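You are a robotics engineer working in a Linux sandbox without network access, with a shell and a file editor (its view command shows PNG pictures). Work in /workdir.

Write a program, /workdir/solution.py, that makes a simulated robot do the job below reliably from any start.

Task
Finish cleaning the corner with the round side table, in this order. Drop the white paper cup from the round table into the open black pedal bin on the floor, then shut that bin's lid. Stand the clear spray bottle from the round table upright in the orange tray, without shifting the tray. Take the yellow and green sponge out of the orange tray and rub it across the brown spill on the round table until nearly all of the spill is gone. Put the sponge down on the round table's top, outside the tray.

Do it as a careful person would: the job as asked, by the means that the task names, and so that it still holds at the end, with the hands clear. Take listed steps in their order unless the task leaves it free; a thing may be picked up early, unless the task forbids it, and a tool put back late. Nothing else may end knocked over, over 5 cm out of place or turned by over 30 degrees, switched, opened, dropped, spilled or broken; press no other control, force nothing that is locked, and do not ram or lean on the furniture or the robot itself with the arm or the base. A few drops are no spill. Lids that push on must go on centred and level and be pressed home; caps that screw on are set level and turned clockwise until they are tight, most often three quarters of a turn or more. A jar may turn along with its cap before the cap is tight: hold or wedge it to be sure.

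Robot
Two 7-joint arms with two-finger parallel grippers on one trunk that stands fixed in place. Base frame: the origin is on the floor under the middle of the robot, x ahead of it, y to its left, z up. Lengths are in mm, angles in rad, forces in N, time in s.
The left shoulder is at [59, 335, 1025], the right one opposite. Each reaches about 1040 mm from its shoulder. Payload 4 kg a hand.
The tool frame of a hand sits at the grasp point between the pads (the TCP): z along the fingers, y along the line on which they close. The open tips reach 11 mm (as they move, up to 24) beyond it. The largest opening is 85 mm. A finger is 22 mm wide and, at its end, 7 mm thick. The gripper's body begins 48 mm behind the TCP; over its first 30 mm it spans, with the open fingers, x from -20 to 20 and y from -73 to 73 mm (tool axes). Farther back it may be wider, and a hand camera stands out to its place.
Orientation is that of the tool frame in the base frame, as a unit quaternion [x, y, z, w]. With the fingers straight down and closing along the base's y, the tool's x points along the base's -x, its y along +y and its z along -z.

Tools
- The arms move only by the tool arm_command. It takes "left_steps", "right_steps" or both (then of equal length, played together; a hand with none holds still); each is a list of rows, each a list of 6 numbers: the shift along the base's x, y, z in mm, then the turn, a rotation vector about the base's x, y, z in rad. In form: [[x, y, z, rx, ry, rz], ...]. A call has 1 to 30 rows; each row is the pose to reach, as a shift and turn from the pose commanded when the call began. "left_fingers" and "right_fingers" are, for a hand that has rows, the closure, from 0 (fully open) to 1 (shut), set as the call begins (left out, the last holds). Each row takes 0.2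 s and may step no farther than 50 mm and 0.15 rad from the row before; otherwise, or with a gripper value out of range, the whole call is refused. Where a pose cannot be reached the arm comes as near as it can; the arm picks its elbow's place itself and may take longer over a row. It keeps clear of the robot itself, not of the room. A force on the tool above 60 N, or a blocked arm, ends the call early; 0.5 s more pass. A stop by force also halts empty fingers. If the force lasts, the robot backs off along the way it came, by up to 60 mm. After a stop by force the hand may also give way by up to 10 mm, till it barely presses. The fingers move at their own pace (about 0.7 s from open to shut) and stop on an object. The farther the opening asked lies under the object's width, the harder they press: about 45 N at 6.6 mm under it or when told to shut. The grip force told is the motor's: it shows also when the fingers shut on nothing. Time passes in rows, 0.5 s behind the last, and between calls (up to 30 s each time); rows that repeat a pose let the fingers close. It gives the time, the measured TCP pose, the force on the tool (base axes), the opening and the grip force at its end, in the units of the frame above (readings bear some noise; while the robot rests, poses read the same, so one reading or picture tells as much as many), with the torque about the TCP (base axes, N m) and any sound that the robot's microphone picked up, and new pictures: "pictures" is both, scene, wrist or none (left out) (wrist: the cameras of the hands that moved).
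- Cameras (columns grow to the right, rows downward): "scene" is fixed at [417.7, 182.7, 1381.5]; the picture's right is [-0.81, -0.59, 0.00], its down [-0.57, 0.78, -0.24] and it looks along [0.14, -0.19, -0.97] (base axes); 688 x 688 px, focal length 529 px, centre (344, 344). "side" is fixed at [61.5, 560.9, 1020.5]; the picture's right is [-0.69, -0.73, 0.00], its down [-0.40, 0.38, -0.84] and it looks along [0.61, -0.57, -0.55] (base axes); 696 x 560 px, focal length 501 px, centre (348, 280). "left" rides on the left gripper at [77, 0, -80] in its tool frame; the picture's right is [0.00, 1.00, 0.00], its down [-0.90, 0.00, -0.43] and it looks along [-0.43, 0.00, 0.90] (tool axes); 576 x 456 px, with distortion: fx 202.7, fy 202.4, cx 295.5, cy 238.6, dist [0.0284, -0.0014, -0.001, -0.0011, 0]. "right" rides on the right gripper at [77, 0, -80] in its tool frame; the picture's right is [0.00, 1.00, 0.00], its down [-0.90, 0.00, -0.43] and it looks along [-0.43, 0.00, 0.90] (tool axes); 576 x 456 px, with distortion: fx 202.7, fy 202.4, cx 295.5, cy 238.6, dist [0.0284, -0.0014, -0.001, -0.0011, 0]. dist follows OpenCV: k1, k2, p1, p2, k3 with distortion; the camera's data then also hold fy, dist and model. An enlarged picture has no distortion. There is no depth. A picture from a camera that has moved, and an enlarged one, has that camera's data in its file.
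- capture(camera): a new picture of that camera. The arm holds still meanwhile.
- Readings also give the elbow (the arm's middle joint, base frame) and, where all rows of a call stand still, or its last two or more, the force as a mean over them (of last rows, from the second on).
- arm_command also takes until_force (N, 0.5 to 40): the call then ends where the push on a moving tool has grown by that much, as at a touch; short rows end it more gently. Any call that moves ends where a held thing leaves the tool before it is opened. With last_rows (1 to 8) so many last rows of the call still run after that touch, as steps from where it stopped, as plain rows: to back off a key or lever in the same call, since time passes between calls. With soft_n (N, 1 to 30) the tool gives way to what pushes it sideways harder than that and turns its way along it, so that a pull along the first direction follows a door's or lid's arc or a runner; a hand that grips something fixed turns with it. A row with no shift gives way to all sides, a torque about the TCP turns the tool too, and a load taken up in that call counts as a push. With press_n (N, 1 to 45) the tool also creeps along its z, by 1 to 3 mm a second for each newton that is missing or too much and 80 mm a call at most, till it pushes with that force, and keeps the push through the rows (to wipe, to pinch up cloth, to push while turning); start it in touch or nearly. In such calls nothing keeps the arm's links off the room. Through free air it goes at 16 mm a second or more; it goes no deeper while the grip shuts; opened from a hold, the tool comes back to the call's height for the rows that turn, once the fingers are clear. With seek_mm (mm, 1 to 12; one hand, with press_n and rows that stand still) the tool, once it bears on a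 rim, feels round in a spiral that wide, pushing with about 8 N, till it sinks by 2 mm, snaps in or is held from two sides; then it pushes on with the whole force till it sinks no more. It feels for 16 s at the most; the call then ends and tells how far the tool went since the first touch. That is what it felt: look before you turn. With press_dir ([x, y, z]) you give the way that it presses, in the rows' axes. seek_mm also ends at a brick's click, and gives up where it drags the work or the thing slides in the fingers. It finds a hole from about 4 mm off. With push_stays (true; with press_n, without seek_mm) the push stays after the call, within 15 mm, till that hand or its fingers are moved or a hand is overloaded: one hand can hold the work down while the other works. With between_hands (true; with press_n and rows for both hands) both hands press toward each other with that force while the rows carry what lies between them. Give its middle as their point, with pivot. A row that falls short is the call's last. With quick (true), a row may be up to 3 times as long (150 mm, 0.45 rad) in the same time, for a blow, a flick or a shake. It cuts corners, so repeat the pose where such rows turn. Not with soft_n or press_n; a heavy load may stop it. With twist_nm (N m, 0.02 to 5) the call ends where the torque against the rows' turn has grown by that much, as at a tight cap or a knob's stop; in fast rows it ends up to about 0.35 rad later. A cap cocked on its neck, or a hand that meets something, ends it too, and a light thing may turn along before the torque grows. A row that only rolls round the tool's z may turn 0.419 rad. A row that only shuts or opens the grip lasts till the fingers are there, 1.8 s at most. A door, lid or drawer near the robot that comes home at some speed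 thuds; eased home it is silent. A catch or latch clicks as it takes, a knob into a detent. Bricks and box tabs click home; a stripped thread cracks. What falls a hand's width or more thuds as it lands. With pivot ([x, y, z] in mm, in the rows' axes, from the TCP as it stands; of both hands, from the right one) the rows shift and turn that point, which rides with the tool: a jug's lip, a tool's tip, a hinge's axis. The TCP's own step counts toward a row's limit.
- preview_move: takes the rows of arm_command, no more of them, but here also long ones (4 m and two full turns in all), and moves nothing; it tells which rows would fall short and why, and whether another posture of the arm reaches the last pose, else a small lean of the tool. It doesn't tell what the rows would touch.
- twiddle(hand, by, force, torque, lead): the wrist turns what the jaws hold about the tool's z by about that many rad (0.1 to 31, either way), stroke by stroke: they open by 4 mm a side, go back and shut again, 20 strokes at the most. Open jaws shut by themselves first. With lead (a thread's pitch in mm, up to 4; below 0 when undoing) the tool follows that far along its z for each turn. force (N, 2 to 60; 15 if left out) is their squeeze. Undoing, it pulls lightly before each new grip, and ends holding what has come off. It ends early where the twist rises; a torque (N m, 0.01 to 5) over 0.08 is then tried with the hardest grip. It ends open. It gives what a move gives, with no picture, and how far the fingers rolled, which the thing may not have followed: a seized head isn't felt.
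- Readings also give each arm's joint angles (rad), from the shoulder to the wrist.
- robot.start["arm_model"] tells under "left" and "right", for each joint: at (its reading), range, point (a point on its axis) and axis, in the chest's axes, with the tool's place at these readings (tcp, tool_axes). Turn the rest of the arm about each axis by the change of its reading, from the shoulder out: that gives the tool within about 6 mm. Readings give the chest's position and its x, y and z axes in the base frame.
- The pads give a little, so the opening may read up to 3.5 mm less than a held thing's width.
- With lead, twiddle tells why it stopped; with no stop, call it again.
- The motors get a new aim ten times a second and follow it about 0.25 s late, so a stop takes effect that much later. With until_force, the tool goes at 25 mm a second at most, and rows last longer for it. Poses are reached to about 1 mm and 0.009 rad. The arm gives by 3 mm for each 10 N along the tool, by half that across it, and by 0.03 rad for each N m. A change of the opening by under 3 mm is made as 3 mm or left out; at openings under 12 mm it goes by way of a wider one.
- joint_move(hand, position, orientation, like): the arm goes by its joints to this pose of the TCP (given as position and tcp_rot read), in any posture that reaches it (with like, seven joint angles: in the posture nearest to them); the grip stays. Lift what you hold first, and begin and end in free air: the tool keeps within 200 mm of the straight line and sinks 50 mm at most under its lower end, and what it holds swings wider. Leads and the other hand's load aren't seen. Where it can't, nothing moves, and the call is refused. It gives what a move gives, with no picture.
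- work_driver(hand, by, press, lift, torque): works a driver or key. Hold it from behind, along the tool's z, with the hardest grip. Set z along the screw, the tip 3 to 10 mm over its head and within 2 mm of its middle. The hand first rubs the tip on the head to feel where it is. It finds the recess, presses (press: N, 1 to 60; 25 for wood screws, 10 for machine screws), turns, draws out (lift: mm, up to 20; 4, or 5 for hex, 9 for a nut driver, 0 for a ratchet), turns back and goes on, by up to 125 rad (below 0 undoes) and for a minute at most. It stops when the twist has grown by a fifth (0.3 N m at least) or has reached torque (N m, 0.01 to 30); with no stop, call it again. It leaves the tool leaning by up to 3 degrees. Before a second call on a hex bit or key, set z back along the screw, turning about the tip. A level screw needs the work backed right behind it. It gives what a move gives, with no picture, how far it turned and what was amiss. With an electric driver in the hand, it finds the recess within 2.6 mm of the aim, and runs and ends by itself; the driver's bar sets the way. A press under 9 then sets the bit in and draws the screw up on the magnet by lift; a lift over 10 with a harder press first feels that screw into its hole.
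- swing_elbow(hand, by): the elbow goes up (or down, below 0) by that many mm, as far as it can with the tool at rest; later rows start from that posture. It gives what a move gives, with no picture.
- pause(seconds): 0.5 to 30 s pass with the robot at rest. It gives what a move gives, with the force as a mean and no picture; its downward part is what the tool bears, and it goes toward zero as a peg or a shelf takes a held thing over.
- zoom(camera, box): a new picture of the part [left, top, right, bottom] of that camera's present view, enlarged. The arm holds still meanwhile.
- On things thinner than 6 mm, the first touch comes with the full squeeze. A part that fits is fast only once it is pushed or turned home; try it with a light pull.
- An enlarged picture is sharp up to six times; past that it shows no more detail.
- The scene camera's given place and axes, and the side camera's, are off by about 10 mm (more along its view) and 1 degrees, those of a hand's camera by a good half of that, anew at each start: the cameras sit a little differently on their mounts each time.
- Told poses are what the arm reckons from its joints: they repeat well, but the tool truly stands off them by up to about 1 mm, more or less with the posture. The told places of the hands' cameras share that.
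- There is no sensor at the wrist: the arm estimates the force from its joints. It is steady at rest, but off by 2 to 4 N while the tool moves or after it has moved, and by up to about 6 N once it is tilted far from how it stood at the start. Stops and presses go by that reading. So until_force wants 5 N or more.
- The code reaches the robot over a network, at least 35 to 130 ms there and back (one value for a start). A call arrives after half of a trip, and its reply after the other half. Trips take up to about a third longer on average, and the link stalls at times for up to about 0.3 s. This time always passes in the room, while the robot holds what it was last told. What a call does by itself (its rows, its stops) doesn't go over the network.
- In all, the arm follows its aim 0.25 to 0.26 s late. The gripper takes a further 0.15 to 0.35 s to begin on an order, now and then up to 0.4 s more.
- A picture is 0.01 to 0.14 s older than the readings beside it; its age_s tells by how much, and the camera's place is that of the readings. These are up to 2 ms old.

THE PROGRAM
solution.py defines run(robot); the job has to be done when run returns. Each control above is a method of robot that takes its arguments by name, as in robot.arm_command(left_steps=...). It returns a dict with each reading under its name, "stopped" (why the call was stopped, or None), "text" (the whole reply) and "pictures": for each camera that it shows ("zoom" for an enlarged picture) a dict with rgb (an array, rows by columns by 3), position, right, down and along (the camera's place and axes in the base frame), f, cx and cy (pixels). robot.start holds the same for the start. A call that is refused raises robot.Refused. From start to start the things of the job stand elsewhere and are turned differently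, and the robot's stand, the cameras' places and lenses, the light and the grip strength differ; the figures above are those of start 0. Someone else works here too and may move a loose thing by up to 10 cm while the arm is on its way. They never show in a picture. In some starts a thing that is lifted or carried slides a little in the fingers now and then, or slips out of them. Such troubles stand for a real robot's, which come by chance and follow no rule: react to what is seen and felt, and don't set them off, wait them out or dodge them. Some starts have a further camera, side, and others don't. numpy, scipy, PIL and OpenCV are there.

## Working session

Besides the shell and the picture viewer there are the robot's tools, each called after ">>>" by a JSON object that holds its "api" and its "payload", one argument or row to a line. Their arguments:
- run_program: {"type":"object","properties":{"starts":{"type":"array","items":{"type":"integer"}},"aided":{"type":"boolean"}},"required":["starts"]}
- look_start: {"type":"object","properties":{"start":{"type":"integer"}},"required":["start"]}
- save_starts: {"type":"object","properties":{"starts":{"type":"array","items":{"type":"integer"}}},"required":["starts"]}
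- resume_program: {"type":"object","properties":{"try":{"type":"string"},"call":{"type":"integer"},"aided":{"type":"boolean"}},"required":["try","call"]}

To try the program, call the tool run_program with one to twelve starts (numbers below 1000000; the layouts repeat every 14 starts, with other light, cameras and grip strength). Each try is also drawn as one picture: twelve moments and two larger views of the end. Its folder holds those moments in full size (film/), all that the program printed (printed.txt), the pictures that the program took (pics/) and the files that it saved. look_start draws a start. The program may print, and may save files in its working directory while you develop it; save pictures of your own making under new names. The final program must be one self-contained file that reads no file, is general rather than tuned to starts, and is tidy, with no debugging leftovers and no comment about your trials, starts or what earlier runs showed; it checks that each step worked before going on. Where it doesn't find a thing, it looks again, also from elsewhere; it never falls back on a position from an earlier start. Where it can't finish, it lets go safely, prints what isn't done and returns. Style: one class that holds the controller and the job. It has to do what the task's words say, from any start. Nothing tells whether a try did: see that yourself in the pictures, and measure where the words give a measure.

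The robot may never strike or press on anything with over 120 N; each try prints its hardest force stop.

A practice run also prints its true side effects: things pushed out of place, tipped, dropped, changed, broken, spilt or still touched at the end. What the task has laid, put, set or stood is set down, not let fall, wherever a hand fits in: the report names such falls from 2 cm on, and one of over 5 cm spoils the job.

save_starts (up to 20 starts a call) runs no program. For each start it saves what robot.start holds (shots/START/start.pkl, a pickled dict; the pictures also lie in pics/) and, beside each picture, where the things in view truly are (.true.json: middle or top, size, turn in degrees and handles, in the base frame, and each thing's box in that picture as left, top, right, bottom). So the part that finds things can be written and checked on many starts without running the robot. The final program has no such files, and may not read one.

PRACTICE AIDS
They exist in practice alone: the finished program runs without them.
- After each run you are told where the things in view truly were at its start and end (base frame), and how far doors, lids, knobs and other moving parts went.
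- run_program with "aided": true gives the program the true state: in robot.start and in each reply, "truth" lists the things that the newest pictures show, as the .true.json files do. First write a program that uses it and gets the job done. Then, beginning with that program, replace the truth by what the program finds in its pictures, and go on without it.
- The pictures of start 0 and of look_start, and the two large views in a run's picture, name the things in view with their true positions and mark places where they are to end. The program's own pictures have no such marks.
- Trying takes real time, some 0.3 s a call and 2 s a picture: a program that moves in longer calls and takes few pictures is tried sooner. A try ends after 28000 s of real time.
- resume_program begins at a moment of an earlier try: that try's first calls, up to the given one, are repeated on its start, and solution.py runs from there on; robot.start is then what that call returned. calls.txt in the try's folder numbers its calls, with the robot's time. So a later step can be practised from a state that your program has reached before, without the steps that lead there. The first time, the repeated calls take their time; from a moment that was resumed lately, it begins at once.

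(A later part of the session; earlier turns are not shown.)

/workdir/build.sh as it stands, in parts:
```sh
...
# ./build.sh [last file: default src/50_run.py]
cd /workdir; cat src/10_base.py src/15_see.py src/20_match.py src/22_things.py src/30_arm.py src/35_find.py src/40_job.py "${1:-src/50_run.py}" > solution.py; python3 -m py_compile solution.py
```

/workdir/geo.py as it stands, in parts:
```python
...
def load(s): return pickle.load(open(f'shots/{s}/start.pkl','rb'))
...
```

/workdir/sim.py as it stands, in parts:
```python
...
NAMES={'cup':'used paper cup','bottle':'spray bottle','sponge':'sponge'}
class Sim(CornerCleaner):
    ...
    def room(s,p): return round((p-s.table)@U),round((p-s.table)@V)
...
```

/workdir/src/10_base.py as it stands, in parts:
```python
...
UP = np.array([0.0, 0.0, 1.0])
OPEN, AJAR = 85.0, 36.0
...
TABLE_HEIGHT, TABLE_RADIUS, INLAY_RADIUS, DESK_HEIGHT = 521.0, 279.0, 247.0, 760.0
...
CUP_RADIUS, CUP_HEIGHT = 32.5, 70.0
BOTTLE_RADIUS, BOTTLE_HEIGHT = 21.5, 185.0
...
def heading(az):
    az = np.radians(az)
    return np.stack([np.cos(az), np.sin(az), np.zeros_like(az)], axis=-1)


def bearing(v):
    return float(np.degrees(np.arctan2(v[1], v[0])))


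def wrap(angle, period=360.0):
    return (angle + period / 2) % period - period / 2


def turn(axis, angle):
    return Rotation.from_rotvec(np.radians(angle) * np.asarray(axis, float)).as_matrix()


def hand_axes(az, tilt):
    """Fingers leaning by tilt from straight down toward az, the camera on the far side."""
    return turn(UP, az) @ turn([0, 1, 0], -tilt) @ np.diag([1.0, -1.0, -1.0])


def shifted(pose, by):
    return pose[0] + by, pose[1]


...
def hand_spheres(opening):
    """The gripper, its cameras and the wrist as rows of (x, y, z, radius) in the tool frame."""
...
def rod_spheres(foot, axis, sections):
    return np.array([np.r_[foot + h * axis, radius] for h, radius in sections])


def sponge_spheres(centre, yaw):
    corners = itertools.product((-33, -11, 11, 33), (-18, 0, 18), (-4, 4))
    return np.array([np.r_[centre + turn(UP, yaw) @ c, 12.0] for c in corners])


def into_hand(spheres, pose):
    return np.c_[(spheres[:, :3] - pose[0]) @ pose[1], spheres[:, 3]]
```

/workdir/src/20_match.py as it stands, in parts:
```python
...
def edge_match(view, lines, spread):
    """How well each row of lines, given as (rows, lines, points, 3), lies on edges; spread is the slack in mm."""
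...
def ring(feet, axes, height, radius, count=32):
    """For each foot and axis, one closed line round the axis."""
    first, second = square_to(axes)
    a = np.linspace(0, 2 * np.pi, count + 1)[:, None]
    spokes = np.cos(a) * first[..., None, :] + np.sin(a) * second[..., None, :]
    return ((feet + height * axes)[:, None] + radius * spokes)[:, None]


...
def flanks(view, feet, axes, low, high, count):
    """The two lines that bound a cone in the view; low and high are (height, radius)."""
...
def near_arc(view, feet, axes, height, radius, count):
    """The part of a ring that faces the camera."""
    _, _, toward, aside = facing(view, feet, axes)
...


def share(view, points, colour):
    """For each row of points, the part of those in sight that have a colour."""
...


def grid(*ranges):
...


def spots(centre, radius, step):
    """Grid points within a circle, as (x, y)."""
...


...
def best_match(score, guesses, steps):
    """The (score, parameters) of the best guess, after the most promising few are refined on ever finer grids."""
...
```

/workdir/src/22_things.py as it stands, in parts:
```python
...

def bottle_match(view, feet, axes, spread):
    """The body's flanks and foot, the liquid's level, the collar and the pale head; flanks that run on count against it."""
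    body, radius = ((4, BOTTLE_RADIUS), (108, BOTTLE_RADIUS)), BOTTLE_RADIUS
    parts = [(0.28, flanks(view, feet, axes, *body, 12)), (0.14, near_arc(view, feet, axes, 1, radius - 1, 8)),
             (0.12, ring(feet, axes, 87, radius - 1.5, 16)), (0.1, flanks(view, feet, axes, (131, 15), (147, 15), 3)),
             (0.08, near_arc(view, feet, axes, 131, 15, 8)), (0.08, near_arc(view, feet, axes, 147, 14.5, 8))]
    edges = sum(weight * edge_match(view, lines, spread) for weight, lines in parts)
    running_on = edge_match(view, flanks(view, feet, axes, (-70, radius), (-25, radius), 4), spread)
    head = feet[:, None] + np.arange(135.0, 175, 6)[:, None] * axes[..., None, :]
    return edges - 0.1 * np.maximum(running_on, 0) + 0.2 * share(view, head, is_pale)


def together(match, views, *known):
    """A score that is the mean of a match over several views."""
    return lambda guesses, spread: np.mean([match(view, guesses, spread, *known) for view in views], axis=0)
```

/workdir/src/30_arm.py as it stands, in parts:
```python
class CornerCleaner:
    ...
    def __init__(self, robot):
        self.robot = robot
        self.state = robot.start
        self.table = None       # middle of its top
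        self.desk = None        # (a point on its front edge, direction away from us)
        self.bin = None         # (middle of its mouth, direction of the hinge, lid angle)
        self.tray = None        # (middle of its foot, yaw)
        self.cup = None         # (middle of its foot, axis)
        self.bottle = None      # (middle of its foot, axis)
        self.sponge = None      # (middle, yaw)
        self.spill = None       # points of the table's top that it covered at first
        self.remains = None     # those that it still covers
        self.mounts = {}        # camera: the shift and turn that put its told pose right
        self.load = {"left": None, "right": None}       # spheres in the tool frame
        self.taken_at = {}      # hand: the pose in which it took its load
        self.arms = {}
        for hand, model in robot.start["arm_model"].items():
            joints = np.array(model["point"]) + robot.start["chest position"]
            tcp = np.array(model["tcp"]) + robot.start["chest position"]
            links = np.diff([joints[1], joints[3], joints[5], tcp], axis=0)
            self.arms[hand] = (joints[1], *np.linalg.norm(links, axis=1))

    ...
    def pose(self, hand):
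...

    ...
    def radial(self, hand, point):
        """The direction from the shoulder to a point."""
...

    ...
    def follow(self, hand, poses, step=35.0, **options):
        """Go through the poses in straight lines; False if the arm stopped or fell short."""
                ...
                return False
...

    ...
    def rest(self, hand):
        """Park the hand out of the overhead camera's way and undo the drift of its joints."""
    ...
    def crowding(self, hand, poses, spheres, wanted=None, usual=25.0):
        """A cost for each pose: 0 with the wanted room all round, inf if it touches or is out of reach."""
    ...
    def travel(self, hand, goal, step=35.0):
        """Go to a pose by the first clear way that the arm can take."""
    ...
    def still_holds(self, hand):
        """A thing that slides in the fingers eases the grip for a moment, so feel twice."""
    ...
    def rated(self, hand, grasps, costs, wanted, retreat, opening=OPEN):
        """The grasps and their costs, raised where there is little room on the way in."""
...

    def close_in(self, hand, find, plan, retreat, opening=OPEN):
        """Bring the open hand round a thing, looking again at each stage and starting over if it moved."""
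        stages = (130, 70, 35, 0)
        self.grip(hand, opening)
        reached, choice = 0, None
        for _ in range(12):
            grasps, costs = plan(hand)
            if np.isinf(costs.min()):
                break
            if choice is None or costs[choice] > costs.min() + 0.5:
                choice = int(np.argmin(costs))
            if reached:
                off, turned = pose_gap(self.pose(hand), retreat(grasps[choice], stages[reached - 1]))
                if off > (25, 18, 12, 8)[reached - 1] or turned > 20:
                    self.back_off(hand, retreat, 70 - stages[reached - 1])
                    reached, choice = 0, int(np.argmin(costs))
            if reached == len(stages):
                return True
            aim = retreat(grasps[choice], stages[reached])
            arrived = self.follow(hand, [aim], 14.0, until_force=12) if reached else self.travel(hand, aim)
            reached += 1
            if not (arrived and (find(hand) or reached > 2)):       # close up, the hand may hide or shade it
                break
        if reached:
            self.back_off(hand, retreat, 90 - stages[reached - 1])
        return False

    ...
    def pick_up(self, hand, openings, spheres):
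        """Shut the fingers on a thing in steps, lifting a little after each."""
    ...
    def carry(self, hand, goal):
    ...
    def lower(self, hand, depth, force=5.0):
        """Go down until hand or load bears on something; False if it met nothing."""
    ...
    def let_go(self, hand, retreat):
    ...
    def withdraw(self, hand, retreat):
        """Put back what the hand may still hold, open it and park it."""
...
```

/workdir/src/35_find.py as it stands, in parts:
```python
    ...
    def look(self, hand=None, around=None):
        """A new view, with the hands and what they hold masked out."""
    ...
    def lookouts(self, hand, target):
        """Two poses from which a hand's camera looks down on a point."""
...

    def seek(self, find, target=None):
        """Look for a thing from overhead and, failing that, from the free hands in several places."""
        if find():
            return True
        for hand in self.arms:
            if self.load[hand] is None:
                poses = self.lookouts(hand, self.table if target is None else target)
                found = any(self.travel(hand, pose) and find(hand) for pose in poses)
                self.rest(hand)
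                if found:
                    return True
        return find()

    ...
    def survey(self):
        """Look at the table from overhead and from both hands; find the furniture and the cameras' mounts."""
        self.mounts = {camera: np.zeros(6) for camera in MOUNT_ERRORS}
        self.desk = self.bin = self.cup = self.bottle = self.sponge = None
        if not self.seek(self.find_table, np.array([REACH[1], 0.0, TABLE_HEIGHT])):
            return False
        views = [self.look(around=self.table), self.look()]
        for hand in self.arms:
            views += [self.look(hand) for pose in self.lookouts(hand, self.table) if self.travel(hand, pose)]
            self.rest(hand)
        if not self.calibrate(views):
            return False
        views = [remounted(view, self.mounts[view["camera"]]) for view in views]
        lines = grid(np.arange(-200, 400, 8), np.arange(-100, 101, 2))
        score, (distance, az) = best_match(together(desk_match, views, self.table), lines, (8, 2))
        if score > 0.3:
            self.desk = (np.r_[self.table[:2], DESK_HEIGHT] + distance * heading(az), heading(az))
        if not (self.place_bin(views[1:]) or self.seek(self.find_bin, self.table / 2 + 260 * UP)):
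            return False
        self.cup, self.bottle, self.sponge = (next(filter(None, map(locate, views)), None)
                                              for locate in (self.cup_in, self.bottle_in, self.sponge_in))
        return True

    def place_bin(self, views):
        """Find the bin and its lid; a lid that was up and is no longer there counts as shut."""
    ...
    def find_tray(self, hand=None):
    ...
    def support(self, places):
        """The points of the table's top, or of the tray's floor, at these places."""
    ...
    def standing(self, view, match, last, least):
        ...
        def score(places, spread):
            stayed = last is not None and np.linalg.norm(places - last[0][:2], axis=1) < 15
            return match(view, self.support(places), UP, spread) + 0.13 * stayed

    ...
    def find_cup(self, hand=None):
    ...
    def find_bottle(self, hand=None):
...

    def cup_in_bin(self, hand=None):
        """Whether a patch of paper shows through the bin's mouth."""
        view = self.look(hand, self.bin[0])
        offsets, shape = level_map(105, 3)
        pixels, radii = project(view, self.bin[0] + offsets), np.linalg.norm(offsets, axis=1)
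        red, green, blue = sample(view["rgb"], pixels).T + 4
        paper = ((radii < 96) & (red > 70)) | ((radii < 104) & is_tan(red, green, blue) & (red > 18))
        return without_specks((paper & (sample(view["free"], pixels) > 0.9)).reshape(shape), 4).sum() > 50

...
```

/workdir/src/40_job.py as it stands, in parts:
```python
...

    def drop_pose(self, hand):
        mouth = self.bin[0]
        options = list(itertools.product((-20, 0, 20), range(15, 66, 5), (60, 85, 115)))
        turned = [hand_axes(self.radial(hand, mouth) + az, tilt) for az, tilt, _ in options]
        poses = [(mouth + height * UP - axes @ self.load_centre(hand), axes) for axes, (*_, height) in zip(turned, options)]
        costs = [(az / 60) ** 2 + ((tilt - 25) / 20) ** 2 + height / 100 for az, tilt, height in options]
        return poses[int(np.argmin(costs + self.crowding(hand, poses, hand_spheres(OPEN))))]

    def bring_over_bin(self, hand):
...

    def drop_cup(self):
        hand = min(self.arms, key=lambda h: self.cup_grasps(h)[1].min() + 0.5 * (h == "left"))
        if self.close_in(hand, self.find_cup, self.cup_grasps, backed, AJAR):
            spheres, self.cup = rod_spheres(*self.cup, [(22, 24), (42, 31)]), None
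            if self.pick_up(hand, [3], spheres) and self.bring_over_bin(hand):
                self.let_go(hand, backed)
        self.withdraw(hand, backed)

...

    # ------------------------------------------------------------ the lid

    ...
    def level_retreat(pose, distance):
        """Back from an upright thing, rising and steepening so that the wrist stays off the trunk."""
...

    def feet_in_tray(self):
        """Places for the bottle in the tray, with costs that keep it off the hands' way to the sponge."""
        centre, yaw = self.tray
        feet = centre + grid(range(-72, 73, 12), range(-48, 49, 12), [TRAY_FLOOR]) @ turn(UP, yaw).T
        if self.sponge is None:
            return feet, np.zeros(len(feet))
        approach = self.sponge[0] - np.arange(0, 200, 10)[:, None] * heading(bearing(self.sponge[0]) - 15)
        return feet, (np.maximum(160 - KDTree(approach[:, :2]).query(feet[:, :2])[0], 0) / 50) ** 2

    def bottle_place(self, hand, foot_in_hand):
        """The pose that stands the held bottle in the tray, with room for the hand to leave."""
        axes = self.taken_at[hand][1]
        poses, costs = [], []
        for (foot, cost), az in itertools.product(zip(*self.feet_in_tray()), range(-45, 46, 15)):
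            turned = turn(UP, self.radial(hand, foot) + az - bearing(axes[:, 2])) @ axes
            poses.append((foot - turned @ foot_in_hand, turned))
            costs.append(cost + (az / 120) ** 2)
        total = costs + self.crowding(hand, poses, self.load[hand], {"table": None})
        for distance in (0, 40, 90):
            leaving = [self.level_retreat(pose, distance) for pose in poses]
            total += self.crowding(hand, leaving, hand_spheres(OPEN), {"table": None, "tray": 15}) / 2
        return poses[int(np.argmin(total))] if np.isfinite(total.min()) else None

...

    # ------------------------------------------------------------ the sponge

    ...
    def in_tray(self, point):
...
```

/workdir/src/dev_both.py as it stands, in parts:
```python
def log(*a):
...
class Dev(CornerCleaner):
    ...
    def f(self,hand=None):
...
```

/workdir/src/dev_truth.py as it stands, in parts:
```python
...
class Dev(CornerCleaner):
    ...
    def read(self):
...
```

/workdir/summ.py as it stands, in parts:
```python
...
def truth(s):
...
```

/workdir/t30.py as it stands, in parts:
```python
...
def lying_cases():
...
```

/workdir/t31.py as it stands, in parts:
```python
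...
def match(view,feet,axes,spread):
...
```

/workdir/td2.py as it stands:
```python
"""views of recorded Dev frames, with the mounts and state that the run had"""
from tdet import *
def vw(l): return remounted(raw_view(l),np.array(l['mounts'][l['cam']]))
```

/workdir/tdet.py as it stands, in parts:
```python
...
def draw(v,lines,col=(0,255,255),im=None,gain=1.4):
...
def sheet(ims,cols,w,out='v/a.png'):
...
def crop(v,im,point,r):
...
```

```bash
cd /workdir && python3 - <<'E'
def sub(p,old,new,n=1):
    s=open(p).read(); assert s.count(old)==n,(p,old,s.count(old)); open(p,'w').write(s.replace(old,new))
def between(p,a,b,new):
    s=open(p).read(); i=s.index(a); j=s.index(b,i); open(p,'w').write(s[:i]+new+s[j:])

between('src/22_things.py','def bottle_match','def together','''def fallen_cup_match(view, feet, axes, spread):
    """The tapering flanks and both ends."""
    ends = (0, CUP_RADIUS - 10), (CUP_HEIGHT - 1, CUP_RADIUS - 1)
    rings = sum(edge_match(view, ring(feet, axes, *end, 12), spread) for end in ends)
    return 0.4 * edge_match(view, flanks(view, feet, axes, *ends, 4), spread) + 0.3 * rings


def bottle_match(view, feet, axes, spread):
    """The flanks, the collar, the pale head, the foot and the liquid's level or, if it isn't upright, the shoulders."""
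    radius = BOTTLE_RADIUS
    parts = [(0.28, flanks(view, feet, axes, (4, radius), (108, radius), 12)),
             (0.1, flanks(view, feet, axes, (131, 15), (147, 15), 3)),
             (0.08, near_arc(view, feet, axes, 131, 15, 8)), (0.08, near_arc(view, feet, axes, 147, 14.5, 8))]
    if axes is UP:
        parts += [(0.14, near_arc(view, feet, axes, 1, radius - 1, 8)), (0.12, ring(feet, axes, 87, radius - 1.5, 16))]
    else:
        parts += [(0.14, ring(feet, axes, 1, radius - 1, 12)), (0.12, flanks(view, feet, axes, (110, 21), (130, 12.5), 2))]
    edges = sum(weight * edge_match(view, lines, spread) for weight, lines in parts)
    running_on = edge_match(view, flanks(view, feet, axes, (-70, radius), (-25, radius), 4), spread)
    head = feet[:, None] + np.arange(135.0, 175, 6)[:, None] * axes[..., None, :]
    return edges - 0.1 * np.maximum(running_on, 0) + 0.2 * share(view, head, is_pale)


''')
s=open('src/22_things.py').read()
s+='''

def fit_rod(views, match, length, middles, directions):
    """The score and the (foot, axis) of a round thing in any attitude, searched from these middles and directions."""
    def unpack(rods):
        axes = rods[:, 3:] / np.linalg.norm(rods[:, 3:], axis=1, keepdims=True)
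        return rods[:, :3] - length / 2 * axes, axes

    guesses = np.c_[np.repeat(middles, len(directions), axis=0), np.tile(directions, (len(middles), 1))]
    score, rod = best_match(lambda rods, spread: np.mean([match(view, *unpack(rods), spread) for view in views], axis=0),
                            guesses, [9] * 3 + [20 / length] * 3)
    return score, tuple(part[0] for part in unpack(rod[None]))
'''
open('src/22_things.py','w').write(s)

sub('src/10_base.py','''def sponge_spheres(''','''def bottle_spheres(foot, axis):
    """The first sphere sits on the foot and so reaches under it, as the bottle may slide down in the fingers."""
    return rod_spheres(foot, axis, [(h, BOTTLE_RADIUS) for h in range(0, 101, 25)] + [(135, 30), (160, 32)])


def sponge_spheres(''')

sub('src/30_arm.py','''        self.mounts = {} ''','''        self.views = []         # those that show a toppled thing
        self.mounts = {} ''')

sub('src/35_find.py','''    def seek(self''','''    def views_round(self, target):
        """Views of a point from overhead and from the lookouts of the free hands."""
        views = [self.look(around=target)]
        for hand in self.arms:
            if self.load[hand] is None:
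                views += [self.look(hand) for pose in self.lookouts(hand, target) if self.travel(hand, pose)]
                self.rest(hand)
        return views

    def seek(self''')
between('src/35_find.py','        views = [self.look(around=self.table), self.look()]','        if not self.calibrate','''        views = self.views_round(self.table) + [self.look()]
''')
sub('src/35_find.py','''    def cup_in_bin(''','''    def fallen(self, hand, match, radius, length, last):
        """Fit a toppled thing to new views from all round or, near where it was, with one more from a hand."""
        if hand:
            self.views, places = self.views + [self.look(hand)], spots(last[0] + length / 2 * last[1], 18, 9)
        else:
            self.views, places = self.views_round(self.table), spots(self.table, TABLE_RADIUS, 9)
        return fit_rod(self.views, match, length, self.support(places) + (radius + 4) * UP, heading(np.arange(0, 360, 10)))

    def find_fallen_cup(self, hand=None):
        score, cup = self.fallen(hand, fallen_cup_match, CUP_RADIUS - 8, CUP_HEIGHT, self.cup)
        self.cup = cup if score > 0.55 else self.cup
        return score > 0.55

    def find_fallen_bottle(self, hand=None):
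        score, bottle = self.fallen(hand, bottle_match, BOTTLE_RADIUS, BOTTLE_HEIGHT, self.bottle)
        self.bottle = bottle if score > 0.55 else self.bottle
        return score > 0.55

    def find_held_bottle(self, hand):
        """Measure anew how the bottle sits in the fingers."""
        self.load[hand] = np.zeros((0, 4))      # it must not be masked out of the views
        views = [self.look(hand)] + self.views_round(self.table)
        middles = self.pose(hand)[0] + grid(range(-27, 28, 9), range(-27, 28, 9), range(-45, 10, 9))
        _, bottle = fit_rod(views, bottle_match, BOTTLE_HEIGHT, middles, UP + grid(range(-6, 7), range(-6, 7), [0]) / 8)
        self.load[hand] = into_hand(bottle_spheres(*bottle), self.pose(hand))

    def cup_in_bin(''')

p='src/40_job.py'
between(p,'    def drop_cup(self):','    # ------------------------------------------------------------ the lid','''    def drop_cup(self, find, plan, opening, squeeze):
        """Take the cup to the bin; True if it is seen in there afterwards."""
        hand = min(self.arms, key=lambda h: plan(h)[1].min() + 0.5 * (h == "left"))
        if self.close_in(hand, find, plan, backed, opening):
            spheres, self.cup = rod_spheres(*self.cup, [(22, 24), (42, 31)]), None
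            if self.pick_up(hand, [squeeze], spheres) and self.bring_over_bin(hand):
                self.let_go(hand, backed)
        self.withdraw(hand, backed)
        return not self.find_cup() and self.cup_in_bin()

    def bin_the_cup(self):
        if self.seek(self.find_cup):
            return self.drop_cup(self.find_cup, self.cup_grasps, AJAR, 3)
        self.cup = None
        if self.seek(self.cup_in_bin, self.bin[0]):
            return True
        return self.find_fallen_cup() and self.drop_cup(self.find_fallen_cup, self.fallen_cup_grasps, OPEN, 43)

''')
sub(p,'''    def drop_pose(''','''    def fallen_cup_grasps(self, hand):
        """Grasps close to the bottom, where the cup is stiff."""
        return self.rated(hand, *self.grasps_across(hand, self.cup, [12]), {"cup": None, "table": 6}, backed)

    def drop_pose(''')
sub('src/30_arm.py','''    def close_in(''','''    def grasps_across(self, hand, thing, heights):
        """Grasps from above on a toppled thing, and costs; the best lean back from its top, so that it can be stood up."""
        foot, axis = thing
        grasps, costs = [], []
        for height, flip, tilt in itertools.product(heights, (0, 180), range(-15, 61, 5)):
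            az = bearing(axis) + flip
            off = wrap(az - self.radial(hand, foot))
            grasps.append((foot + height * axis + 8 * UP, hand_axes(az, tilt)))
            cost = (off / 120) ** 2 + ((tilt + 10) / 50) ** 2 + (flip > 0 or tilt > 0) + abs(height - heights[0]) / 100
            costs.append(cost if abs(off) < 105 else np.inf)
        return grasps, costs

    def close_in(''')
sub(p,'''    def feet_in_tray(''','''    def fallen_bottle_grasps(self, hand, bottle=None):
        grasps, costs = self.grasps_across(hand, bottle or self.bottle, [88] if bottle else [88, 70, 50, 30])
        return self.rated(hand, grasps, costs, {"bottle": 6, "trigger": 6, "table": 6, "tray": 10}, backed, 62)

    def held_bottle(self, hand, pose):
        """The held bottle's foot and axis with the hand at a pose."""
        foot, head = pose[0] + self.load[hand][[0, -1], :3] @ pose[1].T
        return foot, (head - foot) / np.linalg.norm(head - foot)

    def bottle_poses(self, hand, feet, upright):
        """For each of the feet, seven poses that stand or lay the held bottle there, and their costs."""
        axis = self.held_bottle(hand, self.pose(hand))[1]
        axes = Rotation.align_vectors(UP if upright else axis * [1, 1, 0], axis)[0].as_matrix() @ self.pose(hand)[1]
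        poses, costs = [], []
        for foot, az in itertools.product(feet, range(-45, 46, 15)):
            turned = turn(UP, self.radial(hand, foot) + az - 90 - bearing(axes[:, 1])) @ axes
            poses.append((foot - turned @ self.load[hand][0, :3], turned))
            costs.append((az / 120) ** 2)
        return poses, costs + self.crowding(hand, poses, self.load[hand], {"table": None})

    def feet_in_tray(''')
between(p,'    def bottle_place(','    # ------------------------------------------------------------ the sponge','''    def bottle_place(self, hand):
        """The pose that stands the held bottle in the tray, with room for the hand to leave."""
        feet, foot_costs = self.feet_in_tray()
        poses, costs = self.bottle_poses(hand, feet, True)
        costs += np.repeat(foot_costs, len(poses) // len(feet))
        for distance in (0, 40, 90):
            leaving = [self.level_retreat(pose, distance) for pose in poses]
            costs += self.crowding(hand, leaving, hand_spheres(OPEN), {"table": 12, "tray": 15}) / 2
        return poses[int(np.argmin(costs))] if np.isfinite(costs.min()) else None

    def set_bottle_down(self, hand):
        """Bring the bottle over its place, make sure that the tray has stayed, and lower it till it stands."""
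        for _ in range(4):
            place, tray = self.bottle_place(hand), self.tray
            if place is None or not self.carry(hand, shifted(place, 38 * UP)):
                return False
            if not (self.find_tray(hand) or self.find_tray()):
                self.carry(hand, shifted(self.level_retreat(place, 200), 80 * UP))
                self.find_tray()
            elif np.linalg.norm(self.tray[0] - tray[0]) < 10:
                if not (self.lower(hand, 53) and self.still_holds(hand)):
                    return False
                if self.pose(hand)[0][2] < place[0][2] + 18:
                    return True
                self.follow(hand, [shifted(self.pose(hand), 25 * UP)], 12.0)        # it slid far and may hang askew
                self.find_held_bottle(hand)
        return False

    def lay_bottle_down(self, hand):
        """Lay the held bottle where the hand can take it anew in a way that lets it be stood up."""
        poses, costs = self.bottle_poses(hand, self.support(spots(self.table, TABLE_RADIUS - 45, 26)) + BOTTLE_RADIUS * UP, False)
        costs += self.crowding(hand, poses, hand_spheres(OPEN), {"table": None, "tray": 10})
        for k in np.flatnonzero(np.isfinite(costs)):
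            foot, axis = self.held_bottle(hand, poses[k])
            on_table = np.linalg.norm(foot + BOTTLE_HEIGHT * axis - self.table) < TABLE_RADIUS - 30
            costs[k] += min(self.fallen_bottle_grasps(hand, (foot, axis))[1].min(), 5) if on_table else np.inf
        if np.isfinite(costs.min()) and self.carry(hand, shifted(poses[int(np.argmin(costs))], 20 * UP)):
            self.lower(hand, 28)
            self.bottle = self.held_bottle(hand, self.pose(hand))
            self.let_go(hand, backed)

    def move_bottle(self, find, plan, retreat, opening):
        """Take the bottle to the tray; True if it is seen upright in there afterwards."""
        hand, stands = "right", False
        if self.close_in(hand, find, plan, retreat, opening):
            spheres, upright, self.bottle = bottle_spheres(*self.bottle), self.bottle[1] is UP, None
            if self.pick_up(hand, [36], spheres) and self.set_bottle_down(hand):
                self.bottle = (self.held_bottle(hand, self.pose(hand))[0], UP)
                self.let_go(hand, self.level_retreat)
                stands = self.find_bottle(hand) and self.in_tray(self.bottle[0])
            elif self.load[hand] is not None and not upright:
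                self.lay_bottle_down(hand)
        self.withdraw(hand, retreat)
        return stands

    def stand_the_bottle(self):
        if self.seek(self.find_bottle):
            return self.in_tray(self.bottle[0]) or self.move_bottle(self.find_bottle, self.bottle_grasps, self.level_retreat, OPEN)
        return self.find_fallen_bottle() and self.move_bottle(self.find_fallen_bottle, self.fallen_bottle_grasps, backed, 62)

''')
E
./build.sh src/dev_log.py; cat sim.py; cat t19.py; cat mock.py
```

```text
"""offline: the real planner on a kinematic stand-in, with true places; things can be displaced"""
import sys,os,time,numpy as np
from data import code
from mock import Mock
G=code('10_base.py','15_see.py','20_match.py','22_things.py','30_arm.py','35_find.py','40_job.py'); globals().update(G)
U=heading(-45.); V=heading(45.)
NAMES={'cup':'used paper cup','bottle':'spray bottle','sponge':'sponge'}
class Sim(CornerCleaner):
    def __init__(s,start,moves={}):
        super().__init__(Mock(start,{NAMES[k]:v for k,v in moves.items()})); s.log=[]; s.wiped=0
        for h in s.arms: s.take_rest_posture(h)
        s.survey()
    def survey(s):
        T=s.robot.T; s.table=np.array(T['spot']['top'])+[138,53,0]; s.desk=(s.table+46*U+239*UP,U)
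        t=T['orange tray']; s.tray=(np.array(t['top'])-3*UP,t['yaw']); s.place_bin(None)
        s.cup,s.bottle,s.sponge=s.cup_in(None),s.bottle_in(None),s.sponge_in(None); return True
    def look(s,*a): return None
    def place_tray(s,v): return True
    def place_bin(s,v): T=s.robot.T; s.bin=(np.r_[T['inner pail']['centre'][:2],312.],48.,T['floor bin lid']['now']); return True
    def held(s,n): return any(v[0]==NAMES[n] for v in s.robot.held.values())
    def cup_in(s,v):
        c=np.array(s.robot.T['used paper cup']['centre']); return None if s.held('cup') or c[2]<500 else (np.r_[c[:2],521.],UP)
    def bottle_in(s,v):
        c=np.array(s.robot.T['spray bottle']['centre']); return None if s.held('bottle') else (s.support(c[None,:2])[0],UP)
    def sponge_in(s,v):
        t=s.robot.T['sponge']; c=np.array(t['corners']); e=max((c[1]-c[0],c[2]-c[1]),key=lambda v:np.linalg.norm(v[:2]))
        return None if s.held('sponge') else (s.support(np.array(t['centre'])[None,:2])[0]+16*UP,wrap(bearing(e),180))
    def cup_in_bin(s,hand=None): return s.robot.T['used paper cup']['centre'][2]<500
    def find_spill(s,hand=None):
        o=np.array(s.robot.T['spot']['top'])
        if s.spill is None: s.spill=s.remains=np.array([o+a*U+b*V for a in range(-72,73,3) for b in range(-56,57,3) if (a/72)**2+(b/56)**2<1])
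        return True
    def rub(s,hand,first,last):
        ok=super().rub(hand,first,last)
        if ok:
            c=s.load[hand][:,:3].mean(axis=0); az=bearing(first[1][:,2])
            s.remains=s.remains[np.min([oblong_gap(s.remains,p+a@c,az,SPONGE_HALF) for p,a in sample_path([first,last],5.)+[first]],axis=0)>-5]
        return ok
    def travel(s,hand,goal,step=35.):
        ok=super().travel(hand,goal,step)
        if not ok:
            import inspect; s.log.append('travel:'+hand[0]+':'+inspect.stack(0)[1].function)
        return ok
    def command(s,hand,rows,**o):
        start=s.pose(hand); ok=super().command(hand,rows,**o)
        if s.state['stopped']=='fall short': s.log.append('short')
        if 'until_force' in o and rows[-1][2]<-5 and abs(rows[-1][0])<1 or 'press_n' in o or hand+'_fingers' in o: return ok
        poses=sample_path([start]+[(start[0]+r[:3],Rotation.from_rotvec(r[3:]).as_matrix()@start[1]) for r in np.array(rows)],6.)
        for n,g in s.clearances(poses,hand_spheres(s.opening(hand))).items():
            if g.min()<1 and n not in('lid','sponge','bin') and not(n=='cup' and s.opening(hand)<40 and 'until_force' in o): s.log.append(f'graze:{n}{g.min():.0f}')
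        if s.load[hand] is not None:
            for n,g in s.clearances(poses,s.load[hand]).items():
                if g.min()<1 and n not in('table',): s.log.append(f'loadgraze:{n}{g.min():.0f}')
        return ok
    def room(s,p): return round((p-s.table)@U),round((p-s.table)@V)
def legal(c,name,d):
    """is the displaced thing on the table and clear of the others"""
    t=getattr(c,name); p=t[0]+d
    if name=='sponge': S=sponge_spheres(p+(0 if c.in_tray(p) else -3)*UP,t[1])
    else: S=rod_spheres(p,UP,[(30,24),(55,33)] if name=='cup' else [(25,22),(50,22),(100,22),(150,36)])
    setattr(c,name,None); g=c.obstacles(S[:,:3]); setattr(c,name,t)
    return all((g[k]-S[:,3]).min()>3 for k in g if k!='table') and np.linalg.norm((p-c.table)[:2])<TABLE_RADIUS-35
def ascii_map(c,name,f,R=100,step=20):
    t=getattr(c,name)
    for a in range(R,-R-1,-step):
        row=''
        for b in range(R,-R-1,-step):
            d=a*U+b*V
            if np.hypot(a,b)>R+1: row+='    '; continue
            if not legal(c,name,d): row+='   .'; continue
            setattr(c,name,(t[0]+d,t[1])); v=f(); setattr(c,name,t); row+='   X' if np.isinf(v) else f'{min(v,9.9):4.1f}'
        print(f'{a+c.room(t[0])[0]:5d}',row)
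from t16 import *
go([(st,None,None,['bin_the_cup','shut_the_lid','stand_the_bottle','wipe_the_spill','put_the_sponge_down']) for st in range(14)])
"""kinematic stand-in for the robot, to find planner dead ends offline"""
import sys,pickle,copy,os,time,numpy as np
from scipy.spatial.transform import Rotation as Rot
from exp_lib import fk
from summ import truth
class Refused(Exception): pass
class Mock:
    Refused=Refused
    def __init__(s,start,moves={}):
        d=pickle.load(open(f'/workdir/shots/{start}/start.pkl','rb')); s.M=d['arm_model']; s.q={h:np.array(d[h+'_joint angles']) for h in s.M}
        cwd=os.getcwd(); os.chdir('/workdir'); s.T=truth(0); o=np.array(truth(start)['spot']['top'])-s.T['spot']['top']; cup=truth(start)['used paper cup']; os.chdir(cwd)
        for t in s.T.values():
            for k in ('centre','top','corners'):
                if k in t: t[k]=(np.array(t[k])+o).tolist()
        s.T['used paper cup']=cup; s.T['floor bin lid']['now']=98.
        for n,m in moves.items():
            for k in ('centre','top','corners'):
                if k in s.T[n]: s.T[n][k]=(np.array(s.T[n][k])+m).tolist()
        s.w={h:85. for h in s.M}; s.f={h:0. for h in s.M}; s.held={}; s.t=0; s.d=d; s.start=s.out(); s.start.update({k:d[k] for k in('arm_model','chest position','pictures')}); s.trace=[]
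    def out(s,stop=None):
        o={'stopped':stop,'text':stop or '','clock':round(s.t,1),'truth':copy.deepcopy(list(s.T.values()))}
        for h in s.M:
            x,R,pts,_=fk(s.M[h],s.q[h]); o.update({h+'_position':x.tolist(),h+'_tcp_rot':Rot.from_matrix(R).as_quat().tolist(),h+'_grip_width':s.w[h],h+'_grasp_force':s.f[h],h+'_joint angles':s.q[h].tolist(),h+'_elbow':pts[3].tolist(),h+'_wrist_force':0})
        return o
    def ik(s,h,q,p,R,n=6):
        m=s.M[h]; lo=np.array(m['range'])
        for i in range(n):
            x,A,pts,ax=fk(m,q); e=np.r_[(p-x)/300,Rot.from_matrix(R@A.T).as_rotvec()]
            if np.linalg.norm(e)<2e-3: break
            J=np.vstack([np.cross(ax,x-pts).T/300,ax.T]); d=J.T@np.linalg.solve(J@J.T+1e-3*np.eye(6),e)
            at=((q+d<lo[:,0])|(q+d>lo[:,1]))
            if at.any(): J=J*~at; d=J.T@np.linalg.solve(J@J.T+1e-3*np.eye(6),e)
            q=np.clip(q+d*min(1,.3/max(abs(d).max(),1e-9)),lo[:,0],lo[:,1])
        return q,np.linalg.norm(e)*300
    def play(s,h,rows,rec=False):
        q=s.q[h]; x,R,_,_=fk(s.M[h],q); last=np.zeros(6)
        for r in np.array(rows):
            A=Rot.from_rotvec(last[3:]); w=(Rot.from_rotvec(r[3:])*A.inv()).as_rotvec(); n=int(max(np.linalg.norm(r[:3]-last[:3])/45,np.linalg.norm(w)/.14))+1
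            for t in np.arange(1,n+1)/n: q,e=s.ik(h,q,x+last[:3]+t*(r[:3]-last[:3]),(Rot.from_rotvec(w*t)*A).as_matrix()@R,12)
            last=r
            if rec: s.trace.append((h,q))
            if e>4: return q,'fall short'
        return q,None
    def preview_move(s,**k):
        h='left' if 'left_steps' in k else 'right'; return {'text':s.play(h,k[h+'_steps'])[1] or 'ok'}
    def arm_command(s,**k):
        h='left' if 'left_steps' in k else 'right'; rows=np.array(k[h+'_steps']); assert len(rows)<=30
        st=np.diff(np.vstack([np.zeros(6),rows]),axis=0); assert np.linalg.norm(st[:,:3],axis=1).max()<=50
        x=fk(s.M[h],s.q[h])[0]; stop=None; s.t+=.5+.2*len(rows)
        if k.get('until_force',99)<7 and rows[-1][2]<-5:
            rows=rows*(max(-rows[-1][2]-(20 if s.w[h]<1 else 15 if h in s.held and s.held[h][0]=='spray bottle' else 6),1)/-rows[-1][2]); stop='force'
        if h+'_fingers' in k:
            s.w[h]=85*(1-k[h+'_fingers']); s.f[h]=0
            for n,wd in (('used paper cup',10),('spray bottle',43),('sponge',60)):
                if s.w[h]<wd and np.linalg.norm(x-s.T[n]['centre'])<57 and h not in s.held:
                    R=fk(s.M[h],s.q[h])[1]; s.held[h]=(n,x,R)
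                    if n=='sponge':
                        c=np.array(s.T[n]['centre']); y=R[:,1]; c=c-((c-x)@y)*y; a=np.cross(y,[0,0,1.]); s.T[n]['centre']=c.tolist(); s.T[n]['corners']=[(c+45*i*a+30*j*y).tolist() for i,j in((-1,-1),(1,-1),(1,1),(-1,1))]
            if h in s.held:
                s.f[h]=5
                if s.w[h]>70:
                    n,x0,R0=s.held.pop(h); D=fk(s.M[h],s.q[h])[1]@R0.T; s.f[h]=0
                    for kk in('centre','corners'):
                        if kk in s.T[n]: s.T[n][kk]=((np.array(s.T[n][kk])-x0)@D.T+x).tolist()
        if s.w[h]==60 or abs(s.w[h]-60)<.1:
            if x[2]<420: s.T['floor bin lid']['now']=0.
        s.q[h],e=s.play(h,rows,True); return s.out(e or stop)
    def joint_move(s,hand,position,orientation,like):
        s.q[hand]=s.ik(hand,np.array(like,float),np.array(position),Rot.from_quat(orientation).as_matrix(),60)[0]; s.t+=8; return s.out()
    def capture(s,**k): return s.out()
    def zoom(s,**k): return s.out()
    def pause(s,**k): return s.out()
if __name__=='__main__':
    os.makedirs('/tmp/m',exist_ok=True); code=open('/workdir/solution.py').read(); os.chdir('/tmp/m')
    for st in map(int,sys.argv[1:]):
        open('dev.txt','w'); g={}; exec(code,g); t=time.time(); r=Mock(st); g['run'](r); L=open('dev.txt').read().split('\n')
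        print(st,'cpu',round(time.time()-t),'t',round(r.t),[l[:90] for l in L if 'FAILED' in l or 'False' in l or 'short' in l])
```

```bash
cd /workdir && sed -i 's/self.bottle\[1\] is UP, None/self.bottle[1][2] > 0.9, None/' src/40_job.py && cat t16.py && cat > t35.py <<'E'
from t30 import *
import re
def tray_of(d):
    L=open(f'runs/{d}/dev.txt').read()
    st=int(d.split('start')[1])%14
    from summ import truth
    T=truth(st); return T
def table_of(d):
    m=re.findall(r'find_table \S+ True \[(\S+), (\S+),',open(f'runs/{d}/dev.txt').read()); return np.r_[np.array(m[-1],float),521]
if __name__=='__main__':
  ims=[]
  for d,F in lying_cases():
    V=[vw(l) for l in F]; t=time.time()
    table=table_of(d); place=best_match(together(table_match,V),spots(table,40,8),(8,8))[1]; table=np.r_[place,521]
    S=spots(table,TABLE_RADIUS,9)
    val,(f,a)=fit_rod(V,bottle_match,185,np.c_[S,np.full(len(S),547)],heading(np.arange(0,360,10)))
    U,W=heading(-45.),heading(45.)
    up=[]
    for v in V:
        def sc(p,s): return bottle_match(v,np.c_[p,np.full(len(p),522)],UP,s)+0.13*(np.linalg.norm(p-f[:2],axis=1)<15)
        up.append(round(best_match(sc,spots(table,279,6),(6,6))[0],2))
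    print(d,round(val,2),'foot',((f-table)@U).round(),((f-table)@W).round(),f[2].round(),'az',round(bearing(a)),'rise',np.degrees(np.arcsin(a[2])).round(),round(time.time()-t,1),'upright',np.array(up))
    from t31 import parts
    for v in V:
        im=draw(v,[x for _,x in parts(v,f[None],a[None])]); ims.append(cv2.resize(crop(v,im,f+85*a,130),(200,200)))
  sheet(ims,10,200)
E
python3 t35.py
```

```text
from sim import *
import sys
from multiprocessing import Pool
def one(a):
    st,name,d,steps=a; c=Sim(st)
    if name and not legal(c,name,d[0]*U+d[1]*V): return None
    c=Sim(st,{name:d[0]*U+d[1]*V} if name else {}); t=time.time(); pos=c.room(getattr(c,name or 'cup')[0]); res=''
    if steps[0]!='bin_the_cup': c.robot.T['used paper cup']['centre']=[500,200,50]; c.cup=None; c.robot.T['floor bin lid']['now']=0.; c.place_bin(None)
    for s in steps:
        n=0
        while n<3 and not getattr(c,s)(): n+=1
        res+=str(n) if n<3 else 'X'
        if n==3: break
    from collections import Counter
    return st,name,pos,res,c.room(c.bottle[0]) if c.bottle else None,dict(Counter(c.log)),round(time.time()-t)
def go(cases,quiet=False):
    n=0
    with Pool(2) as P:
        for r in P.imap(one,cases):
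            if r:
                n+=1
                if not quiet or r[5] or r[3].strip('0'): print(*r,flush=True)
    print(n,'cases')
if __name__=='__main__':
    go([(2,'cup',(a,b),['bin_the_cup']) for a in range(-60,101,30) for b in range(-90,91,30) if np.hypot(a,b)<=100])
017_start100 0.8 foot -64.0 6.0 548.0 az 13 rise 8.0 7.5 upright [0.47 0.38 0.53 0.53 0.53]
017_start101 0.71 foot -71.0 -137.0 542.0 az -36 rise 0.0 6.8 upright [0.36 0.5  0.56 0.43 0.66]
017_start103 0.65 foot -30.0 -138.0 546.0 az -23 rise -1.0 6.6 upright [0.44 0.46 0.49 0.51 0.48]
017_start104 0.75 foot -61.0 -16.0 544.0 az 28 rise 0.0 6.8 upright [0.44 0.49 0.42 0.5  0.45]
017_start105 0.58 foot -90.0 -179.0 540.0 az 40 rise 13.0 7.0 upright [0.4  0.41 0.39 0.51 0.51]
017_start106 0.64 foot -6.0 -153.0 541.0 az -13 rise 1.0 7.2 upright [0.44 0.51 0.53 0.51 0.44]
017_start109 0.67 foot -30.0 -92.0 539.0 az -8 rise 1.0 7.3 upright [0.47 0.45 0.53 0.49 0.48]
022_start140 0.65 foot -63.0 65.0 552.0 az -3 rise 5.0 7.3 upright [0.5  0.46 0.47 0.56 0.42]
```

View /workdir/v/a.png

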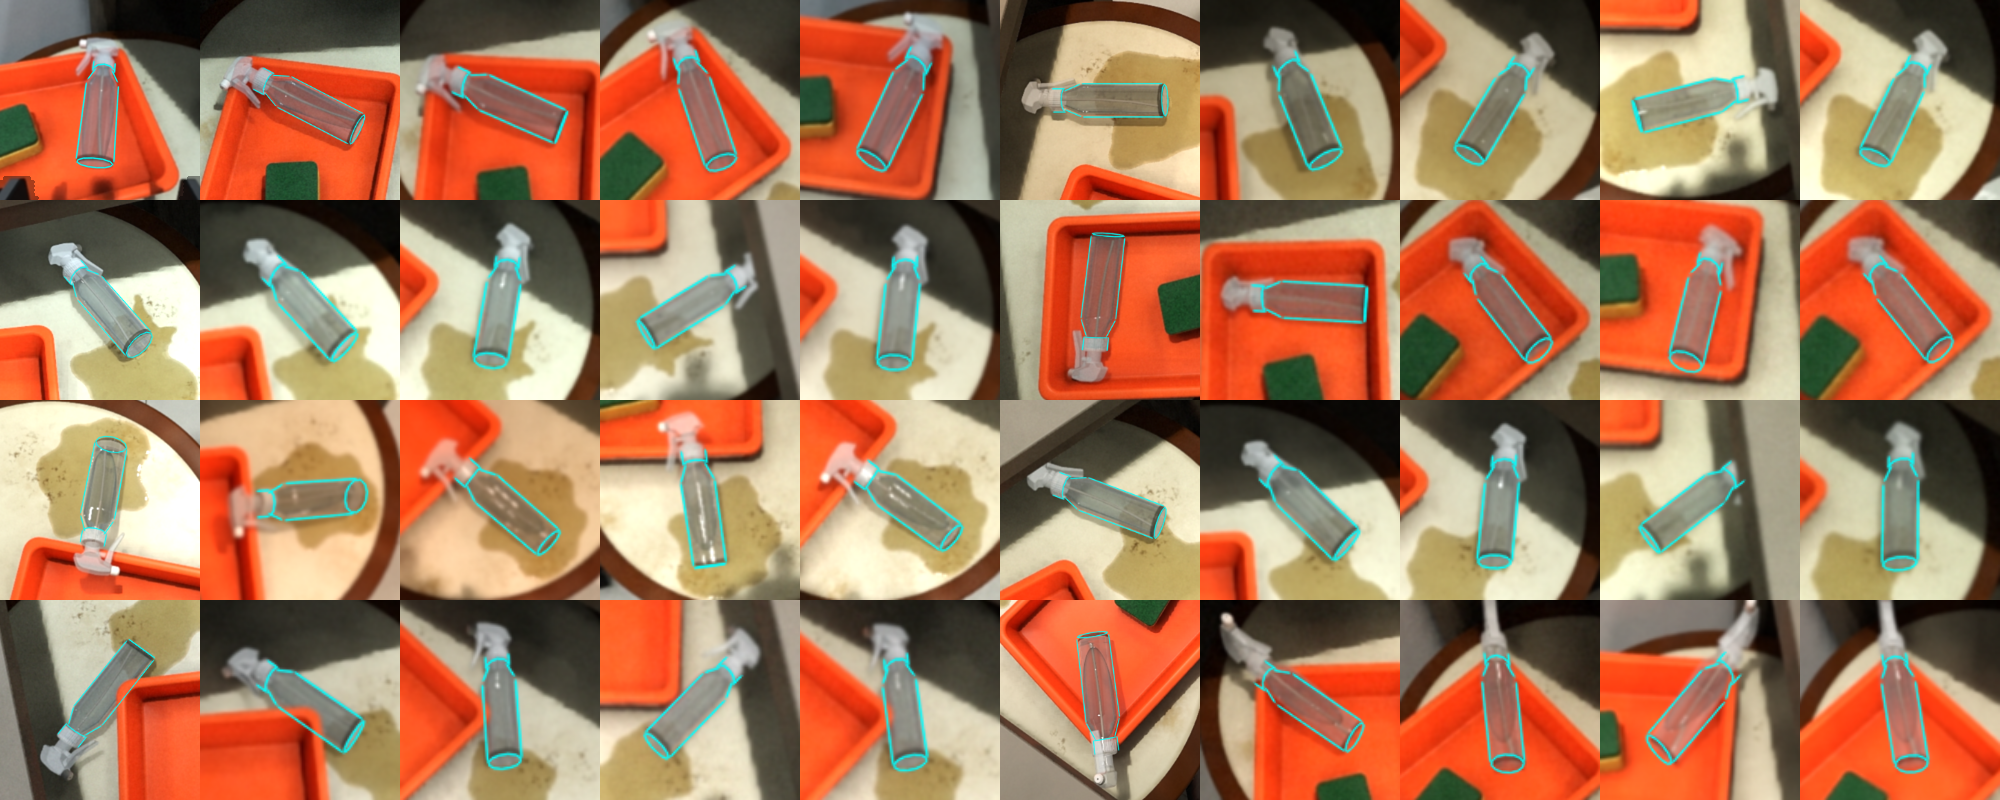

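```bash
cd /workdir && python3 - <<'E'
def sub(p,old,new,n=1):
    s=open(p).read(); assert s.count(old)==n,(p,old,s.count(old)); open(p,'w').write(s.replace(old,new))
sub('src/35_find.py','stayed = last is not None and np.linalg','stayed = last is not None and last[1] is UP and np.linalg')
sub('src/35_find.py','score > 0.55','score > 0.5',4)
sub('src/40_job.py','self.bottle[1][2] > 0.9, None','self.bottle[1] is UP, None')
sub('mock.py',"if s.w[h]<wd and np.linalg.norm(x-s.T[n]['centre'])<57","if s.w[h]<(wd if 'corners' not in s.T[n] or n=='sponge' else 45) and np.linalg.norm(x-s.T[n]['centre'])<57")
E
cat > t36.py <<'E'
from sim import *
from multiprocessing import Pool
from collections import Counter
class Lie(Sim):
    def rod(s,n):
        a,b=np.array(s.robot.T[NAMES[n]]['corners']); return a,(b-a)/np.linalg.norm(b-a)
    def put(s,n,u,v,az,rise,length,r):
        f=s.table+u*U+v*V; f[2]=521+r+3*s.in_tray(f); ax=np.cos(np.radians(rise))*heading(az)+np.sin(np.radians(rise))*UP
        t=s.robot.T[NAMES[n]]; t['corners']=[f.tolist(),(f+length*ax).tolist()]; t['centre']=(f+length/2*ax).tolist(); setattr(s,n,None)
    def flat(s,n): return 'corners' in s.robot.T[NAMES[n]] and s.rod(n)[1][2]<0.95
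    def bottle_in(s,v): return None if s.flat('bottle') else super().bottle_in(v)
    def cup_in(s,v): return None if s.flat('cup') else super().cup_in(v)
    def fallen(s,hand,match,radius,length,last):
        n='cup' if length<100 else 'bottle'; f,a=s.rod(n); f[2]=521+radius+3*s.in_tray(f); return 1,(f,a)
    def pick_up(s,hand,*a):
        A=s.pose(hand)[1]; az=bearing(A[:,1])+90; s.log.append(f'{hand[0]}take{s.room(s.pose(hand)[0])}az{wrap(az):.0f}t{np.degrees(np.arctan2(A[:,2]@heading(az),-A[2,2])):.0f}'); return super().pick_up(hand,*a)
CASES=[(-64,6,13,8),(-71,-137,-36,0),(-30,-138,-23,0),(-61,-16,28,0),(-90,-179,40,13),(-6,-153,-13,0),(-30,-92,-8,0),(-63,65,-3,8),(30,-90,170,0),(-30,-200,100,0)]
def one(a):
    st,case=a; c=Lie(st); t=time.time()
    c.robot.T['used paper cup']['centre']=[500,200,50]; c.cup=None; c.robot.T['floor bin lid']['now']=0.; c.place_bin(None)
    c.put('bottle',*case,145,21.5); n=0
    while n<4 and not c.stand_the_bottle(): n+=1
    return st,case,n if n<4 else 'X',dict(Counter(c.log)),round(time.time()-t)
if __name__=='__main__':
    with Pool(2) as P:
        for r in P.imap(one,[(int(st),c) for st in sys.argv[1:] for c in CASES]): print(*r,flush=True)
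E
python3 -c "
from summ import truth
for s in range(14): print(s,truth(s)['spot']['top'])"; timeout 560 python3 t36.py 0 2
```

```text
0 [675.0, -220.0, 521.0]
1 [675.0, -220.0, 521.0]
2 [710.0, -185.0, 521.0]
3 [710.0, -185.0, 521.0]
4 [745.0, -220.0, 521.0]
5 [639.0, -256.0, 521.0]
6 [639.0, -185.0, 521.0]
7 [675.0, -291.0, 521.0]
8 [710.0, -185.0, 521.0]
9 [675.0, -220.0, 521.0]
10 [639.0, -185.0, 521.0]
11 [639.0, -256.0, 521.0]
12 [675.0, -291.0, 521.0]
13 [710.0, -185.0, 521.0]
0 (-64, 6, 13, 8) 1 {'rtake(-48, 31)az13t20': 1, 'loadgraze:tray-17': 1, 'loadgraze:tray-8': 1, 'rtake(-82, -139)az-27t0': 1} 3
0 (-71, -137, -36, 0) 1 {'rtake(-22, -129)az-36t20': 1, 'rtake(-82, -139)az-27t0': 1} 3
0 (-30, -138, -23, 0) 1 {'rtake(-2, -127)az-23t25': 1, 'rtake(-82, -139)az-27t0': 1} 3
0 (-61, -16, 28, 0) 1 {'rtake(-46, 31)az28t20': 1, 'loadgraze:tray-13': 1, 'loadgraze:tray-10': 1, 'rtake(-82, -139)az-27t0': 1} 3
0 (-90, -179, 40, 13) 0 {'rtake(-83, -94)az40t-5': 1, 'loadgraze:tray-16': 1, 'loadgraze:tray-9': 1} 1
0 (-6, -153, -13, 0) 1 {'rtake(19, -137)az-13t35': 1, 'rtake(-82, -139)az-27t0': 1} 3
0 (-30, -92, -8, 0) X {} 3
0 (-63, 65, -3, 8) 1 {'rtake(-41, 85)az-3t30': 1, 'loadgraze:tray-29': 1, 'loadgraze:tray-20': 1, 'rtake(-82, -139)az-27t0': 1} 3
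0 (30, -90, 170, 0) X {'rtake(-42, -141)az-10t10': 1, 'rtake(-52, -146)az-8t5': 1, 'rtake(-52, -145)az-8t5': 2} 6
0 (-30, -200, 100, 0) 0 {'rtake(-102, -150)az100t-10': 1} 1
2 (-64, 6, 13, 8) 1 {'rtake(-48, 31)az13t30': 1, 'loadgraze:tray-17': 1, 'loadgraze:tray-8': 1, 'rtake(-83, -136)az-25t0': 1} 3
2 (-71, -137, -36, 0) 1 {'rtake(-22, -129)az-36t20': 1, 'rtake(-83, -136)az-25t-0': 1} 3
2 (-30, -138, -23, 0) 1 {'rtake(-2, -127)az-23t25': 1, 'rtake(-83, -136)az-25t-0': 1} 3
2 (-61, -16, 28, 0) 1 {'rtake(-52, 13)az28t25': 1, 'loadgraze:tray-13': 1, 'loadgraze:tray-10': 1, 'rtake(-83, -136)az-25t0': 1} 3
2 (-90, -179, 40, 13) 0 {'rtake(-83, -94)az40t0': 1, 'loadgraze:tray-16': 1, 'loadgraze:tray-9': 1} 1
2 (-6, -153, -13, 0) 1 {'rtake(19, -137)az-13t35': 1, 'rtake(-83, -136)az-25t0': 1} 3
2 (-30, -92, -8, 0) X {} 3
2 (-63, 65, -3, 8) 1 {'rtake(-41, 85)az-3t50': 1, 'loadgraze:tray-29': 1, 'loadgraze:tray-20': 1, 'rtake(-83, -136)az-25t-0': 1} 3
2 (30, -90, 170, 0) X {'rtake(-42, -141)az-10t10': 1, 'rtake(-50, -148)az-5t5': 3} 6
2 (-30, -200, 100, 0) 0 {'rtake(-102, -150)az100t-10': 1} 1
```

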